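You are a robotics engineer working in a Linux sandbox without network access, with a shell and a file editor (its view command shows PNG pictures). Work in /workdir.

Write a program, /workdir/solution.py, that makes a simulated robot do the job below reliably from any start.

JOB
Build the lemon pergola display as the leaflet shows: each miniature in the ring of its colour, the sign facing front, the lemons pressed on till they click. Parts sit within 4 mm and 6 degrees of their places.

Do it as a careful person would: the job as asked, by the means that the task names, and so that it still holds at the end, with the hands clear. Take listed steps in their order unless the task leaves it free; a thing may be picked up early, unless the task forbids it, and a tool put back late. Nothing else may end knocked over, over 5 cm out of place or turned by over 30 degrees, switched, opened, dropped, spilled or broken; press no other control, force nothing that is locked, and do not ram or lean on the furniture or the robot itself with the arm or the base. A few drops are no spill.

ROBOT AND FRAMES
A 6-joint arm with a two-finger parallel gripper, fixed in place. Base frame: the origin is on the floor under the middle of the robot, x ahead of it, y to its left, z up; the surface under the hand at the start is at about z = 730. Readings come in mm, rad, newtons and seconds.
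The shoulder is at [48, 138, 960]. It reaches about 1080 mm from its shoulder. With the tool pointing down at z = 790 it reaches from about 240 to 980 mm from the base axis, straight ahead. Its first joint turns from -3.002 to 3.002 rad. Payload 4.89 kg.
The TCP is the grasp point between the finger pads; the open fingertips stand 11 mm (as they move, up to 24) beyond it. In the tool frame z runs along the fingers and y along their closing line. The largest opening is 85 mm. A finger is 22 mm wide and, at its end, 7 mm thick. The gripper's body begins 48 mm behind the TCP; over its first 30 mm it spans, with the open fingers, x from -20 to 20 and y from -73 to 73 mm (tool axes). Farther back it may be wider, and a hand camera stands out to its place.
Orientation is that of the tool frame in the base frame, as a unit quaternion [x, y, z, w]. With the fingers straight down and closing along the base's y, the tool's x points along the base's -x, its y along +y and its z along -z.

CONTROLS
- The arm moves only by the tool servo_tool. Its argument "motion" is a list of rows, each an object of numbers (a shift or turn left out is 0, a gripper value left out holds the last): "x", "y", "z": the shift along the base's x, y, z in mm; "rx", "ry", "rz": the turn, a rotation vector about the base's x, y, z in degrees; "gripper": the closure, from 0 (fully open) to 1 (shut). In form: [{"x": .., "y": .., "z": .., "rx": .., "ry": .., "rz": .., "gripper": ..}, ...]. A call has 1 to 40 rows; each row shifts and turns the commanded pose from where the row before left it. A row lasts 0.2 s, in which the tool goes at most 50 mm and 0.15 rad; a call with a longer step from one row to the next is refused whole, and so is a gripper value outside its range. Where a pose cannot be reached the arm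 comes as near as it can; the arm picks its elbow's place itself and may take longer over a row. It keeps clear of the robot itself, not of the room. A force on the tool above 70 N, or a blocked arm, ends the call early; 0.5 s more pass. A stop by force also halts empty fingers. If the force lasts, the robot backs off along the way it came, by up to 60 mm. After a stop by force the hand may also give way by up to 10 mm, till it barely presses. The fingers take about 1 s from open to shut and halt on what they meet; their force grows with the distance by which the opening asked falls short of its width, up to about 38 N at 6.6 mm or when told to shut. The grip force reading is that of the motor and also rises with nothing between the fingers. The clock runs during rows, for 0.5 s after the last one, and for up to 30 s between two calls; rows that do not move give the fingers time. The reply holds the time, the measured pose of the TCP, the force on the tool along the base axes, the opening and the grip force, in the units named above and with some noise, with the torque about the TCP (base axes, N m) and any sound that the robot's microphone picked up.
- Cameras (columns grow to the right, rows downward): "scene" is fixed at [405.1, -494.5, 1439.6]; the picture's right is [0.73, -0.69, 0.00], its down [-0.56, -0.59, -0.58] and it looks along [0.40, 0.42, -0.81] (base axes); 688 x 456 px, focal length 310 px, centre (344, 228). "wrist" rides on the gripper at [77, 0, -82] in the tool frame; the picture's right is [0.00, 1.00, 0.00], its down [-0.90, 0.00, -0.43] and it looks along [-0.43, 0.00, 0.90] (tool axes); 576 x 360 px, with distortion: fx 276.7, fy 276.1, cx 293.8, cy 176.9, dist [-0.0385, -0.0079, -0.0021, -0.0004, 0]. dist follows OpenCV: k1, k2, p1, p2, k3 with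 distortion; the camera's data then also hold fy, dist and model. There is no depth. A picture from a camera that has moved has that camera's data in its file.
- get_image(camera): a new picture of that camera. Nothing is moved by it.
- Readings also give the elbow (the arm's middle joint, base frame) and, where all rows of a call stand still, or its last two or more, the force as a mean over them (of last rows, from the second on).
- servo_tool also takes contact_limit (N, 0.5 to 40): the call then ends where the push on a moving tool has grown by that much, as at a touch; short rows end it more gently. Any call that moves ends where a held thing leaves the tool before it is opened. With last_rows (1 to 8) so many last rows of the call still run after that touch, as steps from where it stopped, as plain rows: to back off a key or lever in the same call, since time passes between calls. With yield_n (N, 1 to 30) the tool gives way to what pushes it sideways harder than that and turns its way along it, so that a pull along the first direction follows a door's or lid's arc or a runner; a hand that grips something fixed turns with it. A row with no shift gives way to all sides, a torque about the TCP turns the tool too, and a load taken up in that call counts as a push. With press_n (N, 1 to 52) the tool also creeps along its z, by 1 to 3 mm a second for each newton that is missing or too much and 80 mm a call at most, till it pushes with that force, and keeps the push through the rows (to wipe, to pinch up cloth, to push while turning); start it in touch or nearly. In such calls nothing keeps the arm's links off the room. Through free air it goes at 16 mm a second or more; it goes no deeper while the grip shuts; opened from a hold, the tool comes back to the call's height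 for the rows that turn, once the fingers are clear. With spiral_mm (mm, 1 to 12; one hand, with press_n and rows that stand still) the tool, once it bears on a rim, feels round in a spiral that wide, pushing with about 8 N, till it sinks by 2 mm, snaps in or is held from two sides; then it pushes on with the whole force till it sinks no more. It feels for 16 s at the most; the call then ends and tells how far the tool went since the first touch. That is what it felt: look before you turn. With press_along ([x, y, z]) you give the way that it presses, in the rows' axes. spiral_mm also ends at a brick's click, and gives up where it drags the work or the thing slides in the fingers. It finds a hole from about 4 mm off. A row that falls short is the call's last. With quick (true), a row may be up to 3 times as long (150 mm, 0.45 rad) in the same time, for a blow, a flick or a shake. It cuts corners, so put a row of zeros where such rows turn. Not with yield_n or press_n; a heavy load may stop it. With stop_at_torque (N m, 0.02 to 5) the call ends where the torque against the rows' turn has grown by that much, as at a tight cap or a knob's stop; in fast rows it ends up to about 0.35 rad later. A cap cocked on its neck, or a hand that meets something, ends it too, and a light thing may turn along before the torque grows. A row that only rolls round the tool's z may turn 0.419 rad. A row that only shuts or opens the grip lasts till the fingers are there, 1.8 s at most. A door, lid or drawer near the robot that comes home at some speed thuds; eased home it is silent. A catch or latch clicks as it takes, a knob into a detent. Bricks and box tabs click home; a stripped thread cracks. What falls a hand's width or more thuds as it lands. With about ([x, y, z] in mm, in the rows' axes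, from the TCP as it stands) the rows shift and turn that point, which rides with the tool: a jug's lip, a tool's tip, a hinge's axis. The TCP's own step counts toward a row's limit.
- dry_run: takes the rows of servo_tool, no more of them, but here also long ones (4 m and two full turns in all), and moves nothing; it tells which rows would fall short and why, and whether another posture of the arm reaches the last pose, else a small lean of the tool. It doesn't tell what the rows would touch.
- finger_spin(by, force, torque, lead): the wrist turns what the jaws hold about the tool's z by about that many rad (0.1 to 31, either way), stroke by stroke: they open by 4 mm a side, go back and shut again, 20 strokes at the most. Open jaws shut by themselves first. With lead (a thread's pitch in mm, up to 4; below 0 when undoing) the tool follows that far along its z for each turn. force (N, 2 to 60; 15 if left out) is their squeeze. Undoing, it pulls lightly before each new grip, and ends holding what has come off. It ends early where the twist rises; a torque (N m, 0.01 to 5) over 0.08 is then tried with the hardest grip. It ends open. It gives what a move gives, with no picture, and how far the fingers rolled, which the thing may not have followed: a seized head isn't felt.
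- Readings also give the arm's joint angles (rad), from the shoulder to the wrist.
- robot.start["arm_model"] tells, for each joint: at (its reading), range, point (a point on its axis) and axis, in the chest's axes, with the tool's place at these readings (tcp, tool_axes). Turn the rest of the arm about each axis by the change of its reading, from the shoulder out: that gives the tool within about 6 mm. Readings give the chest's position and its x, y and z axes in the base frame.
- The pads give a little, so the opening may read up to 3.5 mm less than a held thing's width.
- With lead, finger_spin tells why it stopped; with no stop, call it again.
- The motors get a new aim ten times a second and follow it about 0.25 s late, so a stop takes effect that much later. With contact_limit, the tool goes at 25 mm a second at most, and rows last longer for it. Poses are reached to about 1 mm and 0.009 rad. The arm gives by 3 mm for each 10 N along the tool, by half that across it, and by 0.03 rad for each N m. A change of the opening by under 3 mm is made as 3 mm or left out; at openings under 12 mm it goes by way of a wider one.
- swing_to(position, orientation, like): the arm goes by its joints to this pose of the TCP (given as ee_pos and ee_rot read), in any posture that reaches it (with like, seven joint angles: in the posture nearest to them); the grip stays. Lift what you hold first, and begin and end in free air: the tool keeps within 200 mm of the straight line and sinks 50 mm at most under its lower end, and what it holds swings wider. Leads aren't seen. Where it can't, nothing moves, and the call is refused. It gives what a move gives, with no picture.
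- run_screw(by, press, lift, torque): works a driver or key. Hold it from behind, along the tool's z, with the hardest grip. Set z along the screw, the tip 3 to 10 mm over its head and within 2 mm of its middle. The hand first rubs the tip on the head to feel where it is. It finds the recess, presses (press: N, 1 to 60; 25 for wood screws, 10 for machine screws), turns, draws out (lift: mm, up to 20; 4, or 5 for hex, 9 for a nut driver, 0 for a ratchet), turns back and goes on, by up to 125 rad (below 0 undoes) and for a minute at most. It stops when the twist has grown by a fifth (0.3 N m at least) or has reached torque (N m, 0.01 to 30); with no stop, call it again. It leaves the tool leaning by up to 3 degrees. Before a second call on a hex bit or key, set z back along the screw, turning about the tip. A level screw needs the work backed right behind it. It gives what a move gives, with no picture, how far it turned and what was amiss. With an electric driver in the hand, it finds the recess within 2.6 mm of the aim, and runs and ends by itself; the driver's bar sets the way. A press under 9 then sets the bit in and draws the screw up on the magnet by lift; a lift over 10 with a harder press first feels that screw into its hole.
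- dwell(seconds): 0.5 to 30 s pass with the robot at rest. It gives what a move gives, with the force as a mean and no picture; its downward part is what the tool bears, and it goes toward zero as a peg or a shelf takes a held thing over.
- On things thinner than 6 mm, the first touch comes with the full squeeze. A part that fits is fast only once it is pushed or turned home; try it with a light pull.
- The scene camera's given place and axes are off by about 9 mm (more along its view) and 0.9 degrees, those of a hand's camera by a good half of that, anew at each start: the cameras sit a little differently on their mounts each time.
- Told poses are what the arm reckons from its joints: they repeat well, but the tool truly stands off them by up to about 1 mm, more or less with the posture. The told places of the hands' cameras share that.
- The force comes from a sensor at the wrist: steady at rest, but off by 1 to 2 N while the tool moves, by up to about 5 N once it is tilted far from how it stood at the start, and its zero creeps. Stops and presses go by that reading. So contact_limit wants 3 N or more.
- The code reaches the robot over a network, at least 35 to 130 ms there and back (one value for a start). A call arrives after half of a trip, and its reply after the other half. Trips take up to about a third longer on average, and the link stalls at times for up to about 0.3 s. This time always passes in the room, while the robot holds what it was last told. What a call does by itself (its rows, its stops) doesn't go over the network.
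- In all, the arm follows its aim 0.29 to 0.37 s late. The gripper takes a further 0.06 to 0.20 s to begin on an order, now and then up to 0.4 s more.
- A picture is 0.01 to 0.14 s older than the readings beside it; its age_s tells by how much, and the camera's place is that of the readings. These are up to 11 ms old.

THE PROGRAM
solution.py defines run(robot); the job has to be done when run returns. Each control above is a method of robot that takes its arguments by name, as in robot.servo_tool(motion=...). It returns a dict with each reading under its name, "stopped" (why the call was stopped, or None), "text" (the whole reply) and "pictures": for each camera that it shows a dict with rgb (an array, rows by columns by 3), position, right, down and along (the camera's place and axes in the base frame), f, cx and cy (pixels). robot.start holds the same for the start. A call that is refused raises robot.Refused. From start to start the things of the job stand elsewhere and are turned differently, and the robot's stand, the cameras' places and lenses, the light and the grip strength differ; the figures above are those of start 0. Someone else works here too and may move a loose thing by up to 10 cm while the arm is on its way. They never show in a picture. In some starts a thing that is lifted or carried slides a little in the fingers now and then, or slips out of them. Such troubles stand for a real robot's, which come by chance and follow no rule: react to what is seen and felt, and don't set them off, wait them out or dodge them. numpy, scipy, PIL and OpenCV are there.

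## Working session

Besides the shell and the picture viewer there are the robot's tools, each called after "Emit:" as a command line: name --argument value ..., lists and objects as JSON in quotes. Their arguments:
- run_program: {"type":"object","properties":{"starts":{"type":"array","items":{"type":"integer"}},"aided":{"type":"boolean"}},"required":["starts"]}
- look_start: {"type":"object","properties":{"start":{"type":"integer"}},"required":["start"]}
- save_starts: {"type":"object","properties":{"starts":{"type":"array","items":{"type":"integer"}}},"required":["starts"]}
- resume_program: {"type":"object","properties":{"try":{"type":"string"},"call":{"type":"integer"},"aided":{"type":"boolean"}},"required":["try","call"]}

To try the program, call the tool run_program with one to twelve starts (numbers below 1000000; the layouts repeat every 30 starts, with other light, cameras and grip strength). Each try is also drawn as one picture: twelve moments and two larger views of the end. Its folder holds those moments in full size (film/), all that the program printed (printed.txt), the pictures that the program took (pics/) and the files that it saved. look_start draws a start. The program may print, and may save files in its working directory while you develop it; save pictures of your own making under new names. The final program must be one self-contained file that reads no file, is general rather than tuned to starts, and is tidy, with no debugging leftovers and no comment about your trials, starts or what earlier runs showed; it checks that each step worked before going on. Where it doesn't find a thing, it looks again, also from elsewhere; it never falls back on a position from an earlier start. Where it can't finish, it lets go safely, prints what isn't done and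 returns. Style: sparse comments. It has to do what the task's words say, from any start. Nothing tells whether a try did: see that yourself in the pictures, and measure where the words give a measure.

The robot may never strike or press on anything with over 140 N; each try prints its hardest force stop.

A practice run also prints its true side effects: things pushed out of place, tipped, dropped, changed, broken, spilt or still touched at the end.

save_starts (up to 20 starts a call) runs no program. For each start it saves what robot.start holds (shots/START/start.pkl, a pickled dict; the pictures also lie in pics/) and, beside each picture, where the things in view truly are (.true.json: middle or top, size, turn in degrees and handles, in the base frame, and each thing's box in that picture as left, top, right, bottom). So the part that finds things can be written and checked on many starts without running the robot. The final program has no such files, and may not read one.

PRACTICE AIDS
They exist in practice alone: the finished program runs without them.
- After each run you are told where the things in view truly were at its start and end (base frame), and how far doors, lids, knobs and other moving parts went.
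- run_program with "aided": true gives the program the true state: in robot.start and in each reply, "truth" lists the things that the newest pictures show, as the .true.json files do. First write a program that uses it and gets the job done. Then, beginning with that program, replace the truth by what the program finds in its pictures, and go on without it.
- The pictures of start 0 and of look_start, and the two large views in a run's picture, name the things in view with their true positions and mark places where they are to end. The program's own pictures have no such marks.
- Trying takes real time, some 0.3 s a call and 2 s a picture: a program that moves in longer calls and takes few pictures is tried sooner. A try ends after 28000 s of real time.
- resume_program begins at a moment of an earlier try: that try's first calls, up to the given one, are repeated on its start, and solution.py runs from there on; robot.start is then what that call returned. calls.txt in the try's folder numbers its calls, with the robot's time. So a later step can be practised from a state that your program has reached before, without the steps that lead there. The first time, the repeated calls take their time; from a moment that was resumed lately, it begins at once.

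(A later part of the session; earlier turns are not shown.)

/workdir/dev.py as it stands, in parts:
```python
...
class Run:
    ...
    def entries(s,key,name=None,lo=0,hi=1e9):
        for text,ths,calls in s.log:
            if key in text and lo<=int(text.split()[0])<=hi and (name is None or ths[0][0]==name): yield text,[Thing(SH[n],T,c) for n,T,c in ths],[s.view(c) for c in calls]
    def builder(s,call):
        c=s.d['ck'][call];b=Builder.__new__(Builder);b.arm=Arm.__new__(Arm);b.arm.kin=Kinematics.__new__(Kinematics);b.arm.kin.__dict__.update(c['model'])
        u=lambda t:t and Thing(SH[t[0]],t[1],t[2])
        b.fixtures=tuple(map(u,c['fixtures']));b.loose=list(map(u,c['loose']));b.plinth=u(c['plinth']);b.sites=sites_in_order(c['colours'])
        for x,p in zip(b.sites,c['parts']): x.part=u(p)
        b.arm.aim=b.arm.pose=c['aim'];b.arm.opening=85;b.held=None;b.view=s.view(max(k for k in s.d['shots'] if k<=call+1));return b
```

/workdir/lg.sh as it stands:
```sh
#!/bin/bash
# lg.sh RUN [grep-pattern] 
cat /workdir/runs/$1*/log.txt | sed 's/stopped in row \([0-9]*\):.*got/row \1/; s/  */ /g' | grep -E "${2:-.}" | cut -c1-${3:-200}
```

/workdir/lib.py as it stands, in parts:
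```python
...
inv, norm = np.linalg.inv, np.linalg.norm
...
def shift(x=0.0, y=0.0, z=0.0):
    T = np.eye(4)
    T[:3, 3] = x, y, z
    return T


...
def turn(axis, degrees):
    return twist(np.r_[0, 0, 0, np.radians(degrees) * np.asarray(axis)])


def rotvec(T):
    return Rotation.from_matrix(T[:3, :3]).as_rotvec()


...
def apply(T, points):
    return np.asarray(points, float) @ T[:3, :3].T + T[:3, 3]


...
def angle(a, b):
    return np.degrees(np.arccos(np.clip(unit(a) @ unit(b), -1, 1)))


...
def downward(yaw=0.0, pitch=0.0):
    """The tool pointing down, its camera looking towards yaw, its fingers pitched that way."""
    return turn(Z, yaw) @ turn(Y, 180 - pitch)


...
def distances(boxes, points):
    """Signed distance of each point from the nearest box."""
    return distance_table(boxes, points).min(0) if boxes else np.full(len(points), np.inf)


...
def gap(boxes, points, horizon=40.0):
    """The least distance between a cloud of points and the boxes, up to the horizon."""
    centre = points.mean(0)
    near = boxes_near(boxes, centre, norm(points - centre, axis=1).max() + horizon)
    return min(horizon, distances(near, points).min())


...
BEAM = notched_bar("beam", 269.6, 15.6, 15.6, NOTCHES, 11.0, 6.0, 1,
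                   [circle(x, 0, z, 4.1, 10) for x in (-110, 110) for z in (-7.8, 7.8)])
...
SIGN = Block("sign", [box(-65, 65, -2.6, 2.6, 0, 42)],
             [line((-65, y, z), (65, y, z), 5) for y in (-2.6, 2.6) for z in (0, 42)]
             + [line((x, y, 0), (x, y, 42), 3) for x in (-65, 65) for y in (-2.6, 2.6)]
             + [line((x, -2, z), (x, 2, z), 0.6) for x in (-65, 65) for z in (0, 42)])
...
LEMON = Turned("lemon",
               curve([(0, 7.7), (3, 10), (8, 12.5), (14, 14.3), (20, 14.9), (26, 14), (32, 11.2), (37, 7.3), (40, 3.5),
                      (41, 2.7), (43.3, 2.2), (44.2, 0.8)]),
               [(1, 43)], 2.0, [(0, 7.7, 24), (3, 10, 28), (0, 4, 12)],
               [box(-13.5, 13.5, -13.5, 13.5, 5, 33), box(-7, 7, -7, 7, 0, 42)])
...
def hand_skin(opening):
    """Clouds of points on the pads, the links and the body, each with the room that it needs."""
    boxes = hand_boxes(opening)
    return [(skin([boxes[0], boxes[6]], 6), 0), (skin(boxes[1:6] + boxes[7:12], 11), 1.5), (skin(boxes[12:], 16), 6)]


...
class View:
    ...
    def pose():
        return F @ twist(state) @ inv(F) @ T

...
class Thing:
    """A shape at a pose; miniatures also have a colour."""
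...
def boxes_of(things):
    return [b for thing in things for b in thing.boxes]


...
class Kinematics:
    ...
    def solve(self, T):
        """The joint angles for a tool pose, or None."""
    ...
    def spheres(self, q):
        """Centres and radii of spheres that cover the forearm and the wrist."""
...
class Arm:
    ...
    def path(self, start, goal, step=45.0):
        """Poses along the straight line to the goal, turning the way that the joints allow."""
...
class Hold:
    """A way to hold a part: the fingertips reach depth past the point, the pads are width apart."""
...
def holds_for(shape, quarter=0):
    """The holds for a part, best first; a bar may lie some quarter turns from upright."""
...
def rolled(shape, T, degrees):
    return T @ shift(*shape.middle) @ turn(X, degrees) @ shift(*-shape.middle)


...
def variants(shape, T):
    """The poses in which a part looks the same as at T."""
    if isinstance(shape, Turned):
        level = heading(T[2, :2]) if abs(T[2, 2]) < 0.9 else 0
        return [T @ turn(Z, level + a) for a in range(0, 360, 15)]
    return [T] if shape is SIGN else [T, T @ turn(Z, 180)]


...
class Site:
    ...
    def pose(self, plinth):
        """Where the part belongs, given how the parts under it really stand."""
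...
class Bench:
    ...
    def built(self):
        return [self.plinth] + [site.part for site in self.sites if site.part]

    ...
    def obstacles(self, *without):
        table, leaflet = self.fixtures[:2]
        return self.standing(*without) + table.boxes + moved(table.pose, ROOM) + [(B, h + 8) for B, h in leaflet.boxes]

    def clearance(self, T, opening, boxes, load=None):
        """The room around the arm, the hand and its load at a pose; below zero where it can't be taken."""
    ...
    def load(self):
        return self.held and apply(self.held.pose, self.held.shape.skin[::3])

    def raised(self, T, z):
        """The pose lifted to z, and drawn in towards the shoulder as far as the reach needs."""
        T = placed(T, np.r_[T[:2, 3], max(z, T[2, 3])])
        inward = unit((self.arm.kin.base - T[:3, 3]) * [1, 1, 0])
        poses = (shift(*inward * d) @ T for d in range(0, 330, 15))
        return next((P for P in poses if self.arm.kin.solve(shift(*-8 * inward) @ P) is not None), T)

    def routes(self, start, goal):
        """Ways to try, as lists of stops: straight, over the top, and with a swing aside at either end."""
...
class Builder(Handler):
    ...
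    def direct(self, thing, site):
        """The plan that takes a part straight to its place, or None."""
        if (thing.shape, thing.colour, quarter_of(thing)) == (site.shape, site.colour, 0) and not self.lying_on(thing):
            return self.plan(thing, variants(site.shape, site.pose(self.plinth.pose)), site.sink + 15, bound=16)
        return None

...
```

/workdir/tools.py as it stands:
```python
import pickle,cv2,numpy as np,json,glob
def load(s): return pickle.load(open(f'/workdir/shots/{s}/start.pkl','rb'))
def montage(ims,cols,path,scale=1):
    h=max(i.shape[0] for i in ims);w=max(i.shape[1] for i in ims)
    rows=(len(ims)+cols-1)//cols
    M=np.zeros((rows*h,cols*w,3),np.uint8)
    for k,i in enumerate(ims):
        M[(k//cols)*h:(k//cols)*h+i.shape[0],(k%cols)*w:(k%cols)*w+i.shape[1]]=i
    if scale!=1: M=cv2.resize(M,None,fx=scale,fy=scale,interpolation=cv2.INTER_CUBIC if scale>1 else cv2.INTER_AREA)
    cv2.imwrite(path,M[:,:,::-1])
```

```bash
cd /workdir && ./lg.sh 021_start1 '^ ?(15[0-9]|16[0-9]|17[0-9]|18[0-9]|19[0-7]) ' 170 | grep -v -E 'creep'; ./lg.sh 021_start0 '^ ?(19[0-9]|20[0-9]) ' 170 | grep -v -E 'creep';  ./lg.sh 021_start3 '^ ?(43[0-9]|44[0-9]|45[0-9]) ' 170 | grep -v -E 'creep'
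```

```text
 150 260.6 track [-0.1 0.1 -0.1] 0.06 [0.91 354]
 150 260.6 measure red miniature [-0.3 -0.5 -0.1] 0.26 merit 0.57
 150 260.6 --- checkpoint 5 cpu 76.55
 154 270.5 inspect sign [593.3 -533.0 758.5] [0.8 0.1 -0.4] tilt 1.75 merit 0.74
 154 270.5 plan 5.68 tilts 15.18 15.00 open 19 [5.6 0.0 58.8]
 157 275.9 hover [-0.0 -0.0 -0.1] merit 0.64
 159 280.7 shut 5.30 [-0.5 0.5 -0.1] [0.3 -1.1 0.1]
 164 291.0 in hand firm [0.3 0.1 0.0] [-0.1 0.0 -0.0] merit 0.57
 164 291.0 in hand slid [0.1 -0.7 0.2] [0.3 2.0 0.1] merit 0.62
 164 291.0 track [-0.1 0.3 0.1] -0.04 [0.89 136]
 166 292.7 track [-0.1 -0.0 0.1] 0.02 [0.89 79]
 171 299.1 lowered high 8.18 [0.4 0.2] [0.6 0.4 -0.7] [-0.1 0.1 -0.0]
 176 303.6 in hand firm [-0.1 -0.4 -0.0] [0.1 -0.0 -0.1] merit 0.51
 176 303.6 in hand slid [-0.5 -0.7 -0.1] [0.4 5.0 -0.0] merit 0.76
 176 303.6 track [0.1 -0.1 -0.0] -0.01 [0.88 124]
 178 305.2 track [0.2 -0.2 0.1] 0.04 [0.88 71]
 181 310.5 lowered high 4.12 [0.1 0.3] [0.3 1.1 0.5] [-0.2 0.1 -0.0]
 182 311.9 pushed high 4.11 [0.3 0.2] [0.4 1.3 0.5] [-0.2 0.1 -0.0]
 187 316.3 in hand firm [-0.1 0.2 -0.0] [-0.1 -0.0 0.0] merit 0.77
 187 316.3 in hand slid [-0.2 0.2 0.2] [-0.1 -1.1 0.0] merit 0.78
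 187 316.3 track [-0.2 0.2 -0.0] -0.05 [0.89 123]
 189 318.0 track [0.0 -0.0 0.0] 0.06 [0.89 70]
 191 322.3 lowered high 4.10 [0.0 -0.4] [1.0 1.1 -0.1] [-0.1 -0.0 -0.0]
 192 323.8 pushed high 1.64 [-1.0 -0.2] [-0.5 -0.7 -2.2] [-0.1 0.2 -0.0]
 197 329.3 track [-0.0 -0.1 0.0] -0.02 [0.89 244]
 197 329.3 measure sign [0.8 0.7 -1.1] 1.46 merit 0.83
 197 329.3 --- checkpoint 6 cpu 81.09
 192 355.6 hover [-0.0 0.1 -0.1] merit 0.78
 194 361.1 shut 13.60 [-0.3 -0.1 0.6] [0.6 -0.0 -0.0]
 199 371.6 in hand firm [-0.0 0.1 -0.0] [0.0 0.0 0.0] merit 0.59
 199 371.6 in hand slid [-1.6 0.2 3.1] [0.1 2.4 -0.0] merit 0.67
 199 371.6 track [-0.2 -0.2 -0.1] -0.01 [0.93 144]
 201 373.4 track [0.1 0.1 -0.1] -0.03 [0.93 106]
 205 380.1 lowered high 13.77 [0.8 0.2] [-0.5 -0.2 0.8] [-0.1 -0.1 -0.0]
 206 381.4 pushed high 13.67 [0.5 0.2] [-0.6 -0.5 0.9] [-0.1 -0.1 -0.0]
 207 384.5 pushed hard high -0.33 [0.5 0.1] [-0.4 -0.6 -0.6] [-0.1 -0.0 -0.0]
 431 788.6 hover [-0.1 0.3 0.2] merit 0.75
 433 793.8 shut 10.00 [0.1 0.0 -0.4] [-0.4 0.3 1.0]
 438 802.3 in hand firm [0.2 0.1 -0.0] [0.0 0.0 -0.0] merit 0.67
 438 802.3 in hand slid [0.8 -0.1 -2.5] [0.0 -1.8 0.1] merit 0.74
 438 802.3 track [-0.1 0.1 0.1] 0.00 [0.87 37]
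 440 803.5 track [-0.4 0.1 0.1] 0.01 [0.86 32]
 445 811.5 lowered high 3.24 [-0.0 -1.1] [-0.1 0.2 -0.3] [0.0 0.0 0.0]
 450 815.8 in hand firm [-0.1 -0.2 0.0] [0.0 -0.0 -0.0] merit 0.73
 450 815.8 in hand slid [-0.1 -0.2 0.2] [0.0 -0.2 0.0] merit 0.73
 450 815.8 track [-0.0 -0.1 0.1] 0.00 [0.88 37]
 452 817.0 track [-0.1 -0.3 -0.0] 0.00 [0.87 31]
 457 825.1 lowered high 2.82 [-0.1 -1.0] [-0.2 0.3 0.7] [-0.1 0.0 0.0]
```

```bash
cd /workdir && cat > t17.py <<'E'
from dev import *
r=Run('021_start7');b=r.builder(159)
text,ths,vs=list(r.entries('inspect','sign',163,163))[0]
sign=[t for t in b.loose if t.shape is SIGN][0];sign.pose=ths[0].pose
site=b.sites[5]
cost,hold,pick,place=b.direct(sign,site)
print(cost,b.arm.kin.solve(pick),b.arm.kin.solve(place),pick[:3,3],place[:3,3], b.fixtures[0].pose[:3,3])
b.loose.remove(sign);b.held=Thing(SIGN,inv(pick)@sign.pose);b.hold=hold;b.arm.opening=5
start=shift(z=40)@pick;b.arm.aim=b.arm.pose=start
top = max(apply(t.pose, t.shape.skin)[:, 2].max() for t in b.built())
above = b.raised(place, place[2, 3] + top + 20 - apply(place, b.load())[:, 2].min())
goal=shift(9,9,8)@above
boxes=b.obstacles();load=b.load()
print('ends',[b.clearance(T,5,boxes,load) for T in (start,goal)])
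def parts(T):
    q=b.arm.kin.solve(T)
    if q is None: return 'unreach'
    c,rad=b.arm.kin.spheres(q);d=distances(boxes,c)-rad-10
    return 'arm %.0f@%d'%(d.min(),d.argmin()),[round(gap(boxes,apply(T,p))-m) for p,m in hand_skin(5)+[(load,0)]],q.round(2)
ends=[(T,b.clearance(T,5,boxes,load)) for T in (start,goal)]
for n,stops in enumerate(b.routes(start,goal)):
    for k,(a,c) in enumerate(zip([start]+stops,stops)):
        if np.allclose(a,c,atol=1e-3): continue
        bad=None
        for T in b.arm.path(a,c,30):
            need = min([22] + [min(room - 2, 5) + 0.12 * (norm((T - E)[:2, 3]) + 80 * norm(rotvec(T @ inv(E)))) for E, room in ends])
            if b.clearance(T,5,boxes,load)<need: bad=(round(need),T[:3,3].round(),parts(T));break
        if bad: print(n,k,bad);break
    if n>24:break
E
python3 t17.py
```

```text
7.319574234248495 [-0.84  1.21  0.57  1.82  1.62 -0.8 ] [-0.37  0.75  1.44  2.18  1.57 -1.96] [ 745.96 -581.1   793.67] [ 769.68 -132.    804.58] [ 599.04 -142.8   730.  ]
ends [np.float64(7.663078176210391), 34.0]
0 1 (6, array([ 738., -575.,  890.]), ('arm 4@9', [40, 38, 34, 40], array([-0.84,  1.1 ,  0.53,  1.67,  1.62, -0.8 ])))
1 1 (6, array([ 738., -575.,  890.]), ('arm 4@9', [40, 38, 34, 40], array([-0.84,  1.1 ,  0.53,  1.67,  1.62, -0.8 ])))
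2 1 (6, array([ 742., -577.,  860.]), ('arm 5@9', [40, 38, 34, 40], array([-0.84,  1.13,  0.54,  1.72,  1.62, -0.8 ])))
3 1 (6, array([ 742., -577.,  860.]), ('arm 5@9', [40, 38, 34, 40], array([-0.84,  1.13,  0.54,  1.72,  1.62, -0.8 ])))
4 1 (6, array([ 740., -576.,  862.]), ('arm 4@9', [40, 38, 34, 40], array([-0.84,  1.12,  0.56,  1.73,  1.62, -0.8 ])))
5 1 (6, array([ 740., -576.,  862.]), ('arm 4@9', [40, 38, 34, 40], array([-0.84,  1.12,  0.56,  1.73,  1.62, -0.8 ])))
6 1 (6, array([ 739., -575.,  860.]), ('arm 4@9', [40, 38, 34, 40], array([-0.84,  1.12,  0.57,  1.73,  1.62, -0.8 ])))
7 1 (6, array([ 739., -575.,  860.]), ('arm 4@9', [40, 38, 34, 40], array([-0.84,  1.12,  0.57,  1.73,  1.62, -0.8 ])))
8 1 (6, array([ 738., -574.,  861.]), ('arm 4@9', [40, 38, 34, 40], array([-0.84,  1.11,  0.59,  1.74,  1.62, -0.8 ])))
9 1 (6, array([ 738., -574.,  861.]), ('arm 4@9', [40, 38, 34, 40], array([-0.84,  1.11,  0.59,  1.74,  1.62, -0.8 ])))
10 1 (6, array([ 738., -575.,  890.]), ('arm 4@9', [40, 38, 34, 40], array([-0.84,  1.1 ,  0.53,  1.67,  1.62, -0.8 ])))
11 1 (6, array([ 738., -575.,  890.]), ('arm 4@9', [40, 38, 34, 40], array([-0.84,  1.1 ,  0.53,  1.67,  1.62, -0.8 ])))
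12 1 (6, array([ 742., -577.,  860.]), ('arm 5@9', [40, 38, 34, 40], array([-0.84,  1.13,  0.54,  1.72,  1.62, -0.8 ])))
13 1 (6, array([ 742., -577.,  860.]), ('arm 5@9', [40, 38, 34, 40], array([-0.84,  1.13,  0.54,  1.72,  1.62, -0.8 ])))
14 1 (6, array([ 740., -576.,  862.]), ('arm 4@9', [40, 38, 34, 40], array([-0.84,  1.12,  0.56,  1.73,  1.62, -0.8 ])))
15 1 (6, array([ 740., -576.,  862.]), ('arm 4@9', [40, 38, 34, 40], array([-0.84,  1.12,  0.56,  1.73,  1.62, -0.8 ])))
16 1 (6, array([ 739., -575.,  860.]), ('arm 4@9', [40, 38, 34, 40], array([-0.84,  1.12,  0.57,  1.73,  1.62, -0.8 ])))
17 1 (6, array([ 739., -575.,  860.]), ('arm 4@9', [40, 38, 34, 40], array([-0.84,  1.12,  0.57,  1.73,  1.62, -0.8 ])))
18 1 (6, array([ 738., -574.,  861.]), ('arm 4@9', [40, 38, 34, 40], array([-0.84,  1.11,  0.59,  1.74,  1.62, -0.8 ])))
19 1 (6, array([ 738., -574.,  861.]), ('arm 4@9', [40, 38, 34, 40], array([-0.84,  1.11,  0.59,  1.74,  1.62, -0.8 ])))
20 0 (19, array([ 806., -492.,  834.]), ('arm 97@9', [40, 38, 34, 9], array([-0.72,  1.15,  0.57,  1.77,  1.62, -0.8 ])))
21 0 (19, array([ 806., -492.,  834.]), ('arm 97@9', [40, 38, 34, 9], array([-0.72,  1.15,  0.57,  1.77,  1.62, -0.8 ])))
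22 0 (19, array([ 806., -492.,  834.]), ('arm 97@9', [40, 38, 34, 9], array([-0.72,  1.15,  0.57,  1.77,  1.62, -0.8 ])))
23 0 (19, array([ 806., -492.,  834.]), ('arm 97@9', [40, 38, 34, 9], array([-0.72,  1.15,  0.57,  1.77,  1.62, -0.8 ])))
24 0 (19, array([ 806., -492.,  834.]), ('arm 97@9', [40, 38, 34, 9], array([-0.72,  1.15,  0.57,  1.77,  1.62, -0.8 ])))
25 0 (19, array([ 806., -492.,  834.]), ('arm 97@9', [40, 38, 34, 9], array([-0.72,  1.15,  0.57,  1.77,  1.62, -0.8 ])))
```

```bash
cd /workdir && cat > t18.py <<'E'
from dev import *
r=Run('021_start7');b=r.builder(433)
text,ths,vs=list(r.entries('inspect','beam',437,437))[0]
beam=[t for t in b.loose if t.shape is BEAM][0];beam.pose=ths[0].pose
boxes=b.obstacles(beam)
print(beam.pose, b.arm.kin.base, b.arm.kin.upper,b.arm.kin.fore,b.arm.kin.hand,b.arm.kin.wrist,b.arm.kin.aside)
res=[]
for x in (0,45,-45,70,-70,110,-110,125,-125):
  ok=[]
  for side in (0,180):
    for pitch in range(-75,76,15):
      for roll in range(-49,50,7):
        R=turn(Z,side)@downward(0,pitch)
        h=Hold(0,(x,0,-5.6+3.5+11*np.sin(np.radians(abs(pitch)))),R,0,15.6,14)
        T=rolled(BEAM,beam.pose,roll)@h.tool
        if b.arm.kin.solve(T) is not None:
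            ok.append((round(angle(T[:3,2],-Z)),side,pitch,roll,round(b.clearance(T,30,boxes),1),b.arm.kin.solve(shift(z=40)@T) is not None))
  ok.sort();print(x,apply(beam.pose,(x,0,0)).round(),ok[:5],'| clear',[o for o in ok if o[4]>0.7][:4])
r=Run('021_start0');b=r.builder(548)
text,ths,vs=list(r.entries('inspect','lemon',552,552))[0]
lem=b.loose[0];lem.pose=ths[0].pose;boxes=b.obstacles(lem)
print(lem.pose,b.plinth.pose)
for hold in holds_for(LEMON):
    if hold.opening<40: continue
    rows=[]
    for T in variants(LEMON,lem.pose):
        T=T@hold.tool
        if angle(T[:3,2],-Z)<75 and b.arm.kin.solve(T) is not None:
            q=b.arm.kin.solve(T);c,rad=b.arm.kin.spheres(q)
            rows.append((round(b.clearance(T,hold.opening,boxes),1),round(angle(T[:3,2],-Z)),round((distances(boxes,c)-rad-10).min()),[round(gap(boxes,apply(T,p))-m) for p,m in hand_skin(hold.opening)],[round(b.clearance(P,hold.opening,boxes)) for P in (shift(z=40)@T,T@shift(z=-65))]))
    print(round(hold.cost,1),hold.tool[:3,3],sorted(rows)[::-1][:2])
E
python3 t18.py
```

```text
[[  -0.04   -1.     -0.01  996.98]
 [   1.     -0.04    0.   -493.67]
 [  -0.     -0.01    1.    737.99]
 [   0.      0.      0.      1.  ]] [ 60.1   0.  960. ] 425.02197876136313 392.040099844946 242.0195599999999 100.00402000000001 134.02339000000003
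0 [ 997. -494.  738.] [(38, 0, -15, -35, np.float64(-6.0), True), (38, 180, 15, -35, np.float64(-6.0), True), (45, 0, -30, -35, np.float64(-1.8), True), (45, 0, -15, -42, np.float64(-8.0), True), (45, 180, 15, -42, np.float64(-8.0), True)] | clear []
45 [ 995. -449.  738.] [(32, 0, -15, -28, np.float64(-9.8), True), (32, 180, 15, -28, np.float64(-9.8), True), (36, 0, -30, -21, np.float64(-25.7), True), (36, 0, 0, -35, np.float64(-6.1), True), (36, 180, 0, -35, np.float64(-6.1), True)] | clear []
-45 [ 999. -539.  738.] [(56, 0, -30, -49, np.float64(-22.6), True), (56, 180, 30, -49, np.float64(-22.6), True)] | clear []
70 [ 994. -424.  738.] [(26, 0, -15, -21, np.float64(-23.5), True), (26, 180, 15, -21, np.float64(-23.5), True), (32, 0, -15, -28, np.float64(-32.8), True), (32, 180, 15, -28, np.float64(-32.8), True), (36, 0, -30, -21, np.float64(-34.0), True)] | clear []
-70 [1000. -564.  738.] [] | clear []
110 [ 993. -384.  738.] [(26, 0, -15, -21, np.float64(-35.7), True), (26, 180, 15, -21, np.float64(-35.7), True), (29, 0, 0, -28, np.float64(-9.0), True), (29, 180, 0, -28, np.float64(-9.0), True), (32, 0, -15, -28, np.float64(-63.7), True)] | clear []
-110 [1001. -604.  738.] [] | clear []
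125 [ 992. -369.  738.] [(22, 0, 0, -21, np.float64(-6.5), True), (22, 180, 0, -21, np.float64(-6.5), True), (26, 0, -15, -21, np.float64(-38.0), True), (26, 180, 15, -21, np.float64(-38.0), True), (29, 0, 0, -28, np.float64(-22.1), True)] | clear []
-125 [1002. -619.  738.] [] | clear []
[[  0.19   0.41  -0.89 748.79]
 [  0.09  -0.91  -0.4   38.29]
 [ -0.98  -0.01  -0.21 749.28]
 [  0.     0.     0.     1.  ]] [[   0.98    0.22    0.    634.65]
 [  -0.22    0.98    0.   -127.67]
 [  -0.     -0.      1.    758.04]
 [   0.      0.      0.      1.  ]]
0.0 [-0.  0. 37.] []
0.2 [-4.4   0.   36.42] []
0.5 [-8.5   0.   34.72] [(np.float64(-65.8), 73, -66, [-4, -3, -19], [-40, -26]), (np.float64(-66.3), 72, -66, [2, -2, -16], [-56, -39])]
0.8 [-12.02   0.    32.02] [(np.float64(-30.5), 59, -30, [-5, 4, 0], [-32, -26]), (np.float64(-33.4), 63, -33, [-10, -5, 3], [6, 13])]
0.9 [ 4.4   0.   36.42] []
1.0 [-14.72   0.    28.5 ] [(np.float64(-9.6), 51, 12, [-10, -2, 24], [4, 31]), (np.float64(-10.3), 45, -10, [-4, 7, 4], [-7, -8])]
1.2 [ 8.5   0.   34.72] [(np.float64(-65.8), 73, -66, [-4, -3, -36], [-40, -26]), (np.float64(-66.3), 72, -66, [2, -2, -35], [-56, -39])]
1.2 [-16.42   0.    24.4 ] [(np.float64(-13.2), 52, -13, [-13, -7, 16], [-22, 16]), (np.float64(-34.8), 40, -35, [-8, 1, 34], [-35, 2])]
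1.4 [12.02  0.   32.02] [(np.float64(-30.5), 59, -30, [-5, 4, -25], [-32, -26]), (np.float64(-33.4), 63, -33, [-10, -5, -29], [-2, -14])]
1.5 [-17.   0.  20.] [(np.float64(-0.7), 46, -1, [-11, -5, 13], [-6, 16]), (np.float64(-14.9), 61, 7, [-15, -14, -2], [4, 9])]
1.7 [14.72  0.   28.5 ] [(np.float64(-9.6), 51, 12, [-10, -2, 0], [4, 20]), (np.float64(-10.3), 45, -10, [-4, 7, -2], [-7, -8])]
1.9 [16.42  0.   24.4 ] [(np.float64(-13.2), 52, -13, [-13, -7, 16], [-22, 16]), (np.float64(-34.8), 40, -35, [-8, 1, 29], [-35, 2])]
2.2 [17.  0. 20.] [(np.float64(-0.7), 46, -1, [-11, -5, 13], [-6, 16]), (np.float64(-6.5), 61, 7, [-15, -14, -2], [-7, -6])]
```

```bash
cd /workdir && cat > t18.py <<'E'
from dev import *
r=Run('021_start7');b=r.builder(433)
text,ths,vs=list(r.entries('inspect','beam',437,437))[0]
beam=[t for t in b.loose if t.shape is BEAM][0];beam.pose=ths[0].pose
boxes=b.obstacles(beam)
print('leaflet',b.fixtures[1].pose, b.fixtures[3].pose)
groups={'table':b.fixtures[0].boxes,'leaf':b.fixtures[1].boxes,'tray':b.fixtures[3].boxes,'built':boxes_of(b.built()),'loose':boxes_of(t for t in b.loose if t is not beam)}
def why(T,op):
    q=b.arm.kin.solve(T);c,rad=b.arm.kin.spheres(q);out=[]
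    for g,bx in groups.items():
        d=distances(bx,c)-rad
        if d.min()<15: out.append(f'{g}:arm{d.argmin()} {d.min():.0f}')
        for k,(p,m) in enumerate(hand_skin(op)):
            if gap(bx,apply(T,p))<m+3: out.append(f'{g}:hand{k} {gap(bx,apply(T,p)):.1f}')
    return out
for x in (0,25,45,70,110,125):
  ok=[]
  for side in (0,):
    for pitch in range(-75,76,15):
      for roll in range(-35,36,7):
        R=turn(Z,side)@downward(0,pitch)
        h=Hold(0,(x,0,-5.6+3.5+11*np.sin(np.radians(abs(pitch)))),R,0,15.6,7)
        T=rolled(BEAM,beam.pose,roll)@h.tool
        if b.arm.kin.solve(T) is not None:
            ok.append((round(b.clearance(T,23,boxes),1),pitch,roll,T))
  ok.sort(key=lambda o:-o[0]);print(x)
  for o in ok[:5]: print('   ',o[:3],why(o[3],23),b.arm.kin.solve(o[3])[2].round(2))
E
python3 t18.py; grep -n "def downward" -A6 src/a_base.py
```

```text
leaflet [[  -0.08    1.      0.   1024.68]
 [  -1.     -0.08   -0.   -111.8 ]
 [  -0.     -0.      1.    730.06]
 [   0.      0.      0.      1.  ]] [[  -0.04    1.      0.    793.7 ]
 [  -1.     -0.04    0.   -480.59]
 [   0.     -0.      1.    729.99]
 [   0.      0.      0.      1.  ]]
0
    (np.float64(-1.8), -30, -35) ['table:hand0 -4.4', 'built:arm13 8'] 0.4
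    (np.float64(-4.4), -15, -35) ['table:hand0 -4.4'] 0.3
25
    (np.float64(-2.6), -15, -28) ['table:hand0 -2.6'] 0.24
    (np.float64(-4.4), -15, -35) ['table:hand0 -4.4', 'tray:hand1 3.9'] 0.46
    (np.float64(-23.7), -30, -35) ['table:hand0 -4.4', 'tray:hand1 -1.3', 'built:arm14 -14'] 0.52
    (np.float64(-26.0), -30, -28) ['table:hand0 -2.6', 'tray:hand1 3.4', 'built:arm14 -16'] 0.38
    (np.float64(-50.0), -45, -35) ['table:hand0 -4.5', 'table:hand1 3.5', 'tray:hand1 -0.8', 'built:arm13 -40', 'loose:arm10 4'] 0.37
45
    (np.float64(-3.1), -15, -35) ['table:hand0 -4.4', 'tray:hand1 2.9', 'built:arm14 7'] 0.56
    (np.float64(-4.4), 0, -35) ['table:hand0 -4.4', 'tray:hand1 2.9'] 0.31
    (np.float64(-9.8), -15, -28) ['table:hand0 -2.6', 'built:arm14 0'] 0.39
    (np.float64(-25.7), -30, -21) ['table:hand0 -0.7', 'built:arm14 -16'] 0.25
    (np.float64(-39.5), -30, -28) ['table:hand0 -2.7', 'built:arm14 -29'] 0.47
70
    (np.float64(-4.5), 0, -35) ['table:hand0 -4.5', 'tray:hand1 3.0'] 0.47
    (np.float64(-23.5), -15, -21) ['table:hand0 -0.7', 'built:arm14 -14'] 0.25
    (np.float64(-24.2), -15, -35) ['table:hand0 -4.5', 'built:arm13 -14'] 0.65
    (np.float64(-32.8), -15, -28) ['table:hand0 -2.7', 'built:arm14 -23'] 0.51
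    (np.float64(-34.0), -30, -21) ['table:hand0 -0.7', 'built:arm12 -24'] 0.4
110
    (np.float64(-4.5), 15, -35) ['table:hand0 -4.5'] 0.34
    (np.float64(-6.0), 0, -35) ['table:hand0 -4.5', 'built:arm14 4'] 0.64
    (np.float64(-9.0), 0, -28) ['table:hand0 -2.7', 'built:arm14 1'] 0.48
    (np.float64(-30.8), -30, -14) ['table:hand0 1.3', 'built:arm16 -21'] 0.32
    (np.float64(-35.7), -15, -21) ['table:hand0 -0.8', 'built:arm14 -26'] 0.48
125
    (np.float64(-4.5), 15, -35) ['table:hand0 -4.5'] 0.44
    (np.float64(-6.5), 0, -21) ['table:hand0 -0.8', 'built:arm14 3'] 0.28
    (np.float64(-18.3), 0, -35) ['table:hand0 -4.5', 'built:arm14 -8'] 0.69
    (np.float64(-22.1), 0, -28) ['table:hand0 -2.7', 'built:arm14 -12'] 0.55
    (np.float64(-29.8), -30, -14) ['table:hand0 1.3', 'built:arm11 -20'] 0.39
76:def downward(yaw=0.0, pitch=0.0):
77-    """The tool pointing down, its camera looking towards yaw, its fingers pitched that way."""
78-    return turn(Z, yaw) @ turn(Y, 180 - pitch)
79-
80-
81-def box(x0, x1, y0, y1, z0, z1):
82-    return shift((x0 + x1) / 2, (y0 + y1) / 2, (z0 + z1) / 2), np.abs([x1 - x0, y1 - y0, z1 - z0]) / 2
```

View /workdir/runs/021_start7/film.png

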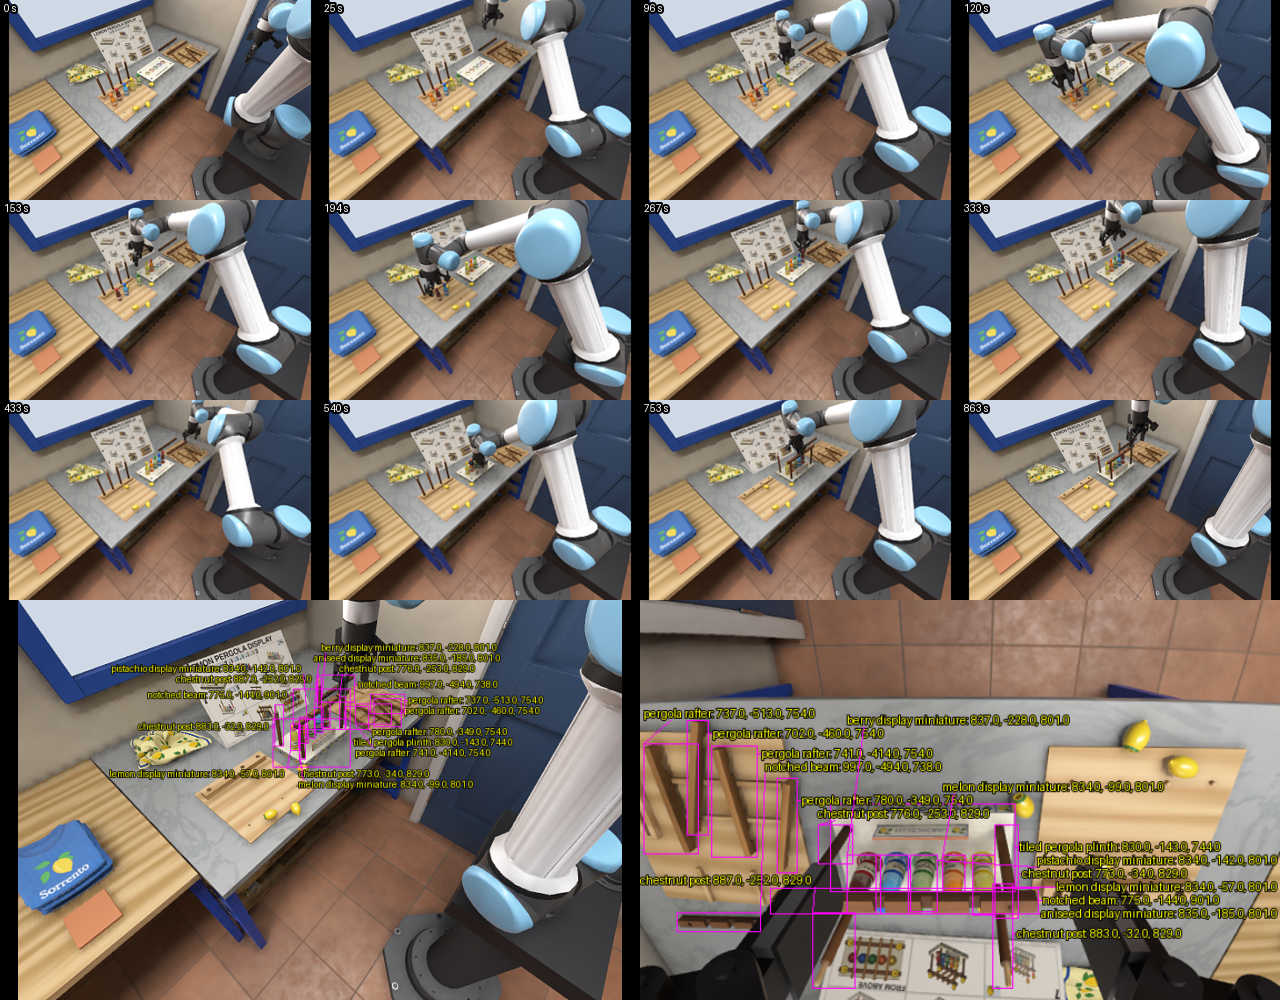

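```bash
cd /workdir && ./lg.sh 020_start8 'STOP' 300; n=$(./lg.sh 020_start8 'STOP None' | head -1 | awk '{print $1}'); ./lg.sh 020_start8 "^ ?($((n-3))|$((n-2))|$((n-1))|$n|$((n+1))) " 200; head -c 600 runs/021_start7/calls.txt; echo; sed -n '48,53p' runs/021_start7/calls.txt | cut -c1-400; cat src/z_dev.py; grep -h -o "STOP [^[]*" runs/0*/log.txt | sed 's/[0-9]\+/N/g' | sort | uniq -c | sort -rn | cut -c1-260 | head
```

```text
 85 153.1 STOP stopped in row 7: the held thing left the tool; the commanded pose is now the measured one [0.1 0.3 0.2]
 472 859.5 STOP None [0.8 -0.2 0.2]
 486 888.6 STOP None [1.1 -0.1 0.1]
 500 917.7 STOP None [0.9 -0.6 -0.3]
 682 1227.0 STOP None [1.1 -4.5 5.8]
 469 853.5 press 20 high 2.00 [0.7 -1.4 19.3] 0
 470 855.5 press 35 high 1.60 [-0.3 -1.6 34.9] 0
 471 857.4 press 50 high 1.70 [-0.9 -1.9 49.8] 0
 472 859.5 STOP None [0.8 -0.2 0.2]
1 2.5 s servo_tool
2 2.6 s get_image
3 5.2 s servo_tool
4 5.3 s get_image
5 7.1 s servo_tool
6 7.2 s get_image
7 10.0 s servo_tool
8 10.1 s get_image
9 14.7 s servo_tool
10 14.8 s get_image
11 17.8 s servo_tool
12 19.7 s servo_tool
13 19.8 s get_image
14 21.4 s servo_tool
15 21.5 s get_image
16 23.0 s servo_tool
17 23.2 s get_image
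18 24.8 s servo_tool
19 24.9 s get_image
20 26.7 s servo_tool
21 26.8 s get_image
22 28.6 s servo_tool
23 28.6 s get_image
24 30.4 s servo_tool
25 30.5 s get_image
26 31.9 s servo_tool
27 32.0 s get_image
28 33.8 s servo_tool
29 33.9 s get_image
30 66.2 s servo_tool
48 97.4 s servo_tool
49 99.6 s servo_tool
50 100.9 s servo_tool
51 102.7 s servo_tool
52 104.9 s servo_tool
53 105.0 s get_image


# ------- dev harness
import pickle, time, traceback, os
LOG = []
class Proxy:
    def __init__(self, robot, calls=0):
        self.r, self.start, self.Refused, self.calls = robot, robot.start, robot.Refused, calls
    def __getattr__(self, name):
        f = getattr(self.r, name)
        def call(**k):
            out = f(**k); self.calls += 1
            if 't' in out: NOW[0] = out['t']
            for l in out['text'].split('\n'):
                if any(w in l for w in ('sound', 'heard', 'click', 'thud')) and name != 'get_image': note('SOUND', l)
            return out
        return call
NOW = [0.0]; ROBOT = [None]
def fmt(x):
    if isinstance(x, (float, np.floating)): return f'{x:.2f}'
    if isinstance(x, (np.ndarray, list, tuple)): return '[' + ' '.join(f'{v:.1f}' if isinstance(v, (float, np.floating)) and not isinstance(x, tuple) else fmt(v) for v in x) + ']'
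    return str(x)
def note(*a, things=(), views=()):
    text = f'{ROBOT[0].calls:4d} {NOW[0]:6.1f} ' + ' '.join(fmt(x) for x in a)
    open('log.txt', 'a').write(text + '\n')
    if views: LOG.append((text, [(t.shape.name, t.pose.copy(), t.colour) for t in things], [v.call for v in views]))
SHOTS = {}
def _look(self):
    picture = self.robot.get_image(camera="wrist")["pictures"]["wrist"]
    v = View(picture, self.pose, self.opening, self.mount, self.white); v.call = self.robot.calls
    SHOTS[v.call] = ({k: x for k, x in picture.items() if k != 'rgb'}, self.pose.copy(), self.opening)
    return v
Arm.look = _look
Arm.error = lambda self: ((self.pose - self.aim)[:3, 3], 1000 * rotvec(self.pose @ inv(self.aim)))
SH = {s.name: s for s in (PLINTH, BEAM, RAFTER, SIGN, BOTTLE, POST, LEMON, TABLE, LEAFLET, RACK_TRAY, RAIL_TRAY, DISPLAY)}
def pack(t): return t and (t.shape.name, t.pose.copy(), t.colour)
def unpack(t): return t and Thing(SH[t[0]], t[1], t[2])
CK = {}
def checkpoint(b):
    CK[ROBOT[0].calls] = dict(fixtures=[pack(t) for t in b.fixtures], loose=[pack(t) for t in b.loose], plinth=pack(b.plinth), parts=[pack(s.part) for s in b.sites],
        colours=[s.colour for s in b.sites[:5]], mount=b.arm.mount, white=b.arm.white, aim=b.arm.aim.copy(), model=b.arm.kin.__dict__.copy(), last=(b.arm.pose.copy(), b.arm.opening))
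    note('--- checkpoint', sum(bool(s.part) for s in b.sites), 'cpu', time.process_time()); dump(b)
def dump(b):
    pickle.dump(dict(log=LOG, shots=SHOTS, ck=CK, mount=b.arm.mount, white=b.arm.white), open('dump.pkl', 'wb'))
def restore(b, c):
    b.fixtures = tuple(map(unpack, c['fixtures'])); b.loose = list(map(unpack, c['loose'])); b.plinth = unpack(c['plinth'])
    b.sites = sites_in_order(c['colours'])
    for s, p in zip(b.sites, c['parts']): s.part = unpack(p); s.clicked = bool(p) and s.shape is LEMON
    b.arm.mount, b.arm.white = c['mount'], c['white']
_run = run
def run(robot):
    ROBOT[0] = robot = Proxy(robot)
    builders = []
    init, settle = Builder.__init__, Builder.settle_in
    def _init(self, r):
        if RESUME:
            c = pickle.load(open(f'/workdir/runs/{RESUME[0]}/dump.pkl', 'rb'))['ck'][RESUME[1]]
            Kinematics.__init__ = lambda k, s: k.__dict__.update(c['model'])
            if 'ee_pos' not in r.start:
                r.start = dict(r.start, ee_pos=c['last'][0][:3, 3], ee_rot=Rotation.from_matrix(c['last'][0][:3, :3]).as_quat(), gripper_width=c['last'][1])
            def _settle(self):
                restore(self, c); robot.calls = RESUME[2]; self.arm.note(robot.dwell(seconds=0.5)); self.arm.resync(); self.look()
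            Builder.settle_in = _settle
        init(self, r); builders.append(self)
    Builder.__init__ = _init
    try:
        _run(robot)
    except Exception:
        note('CRASH', traceback.format_exc()[-700:]); print(traceback.format_exc()[-200:])
    finally:
        Builder.__init__, Builder.settle_in = init, settle
        if builders: dump(builders[0])
    print('calls', robot.calls, 'cpu', round(time.process_time()))
     23 STOP None 
      5 STOP stopped in row N: the force on the tool changed by as much as was asked; the commanded pose now lies on the row's line, as far along as the tool got 
      3 STOP stopped in row N: the held thing left the tool; the commanded pose is now the measured one 
      3 STOP stopped in row N: the arm was blocked (forearm on something outside); the commanded pose is now the measured one 
      1 STOP stopped in row N: the arm was blocked; the commanded pose is now the measured one 
```

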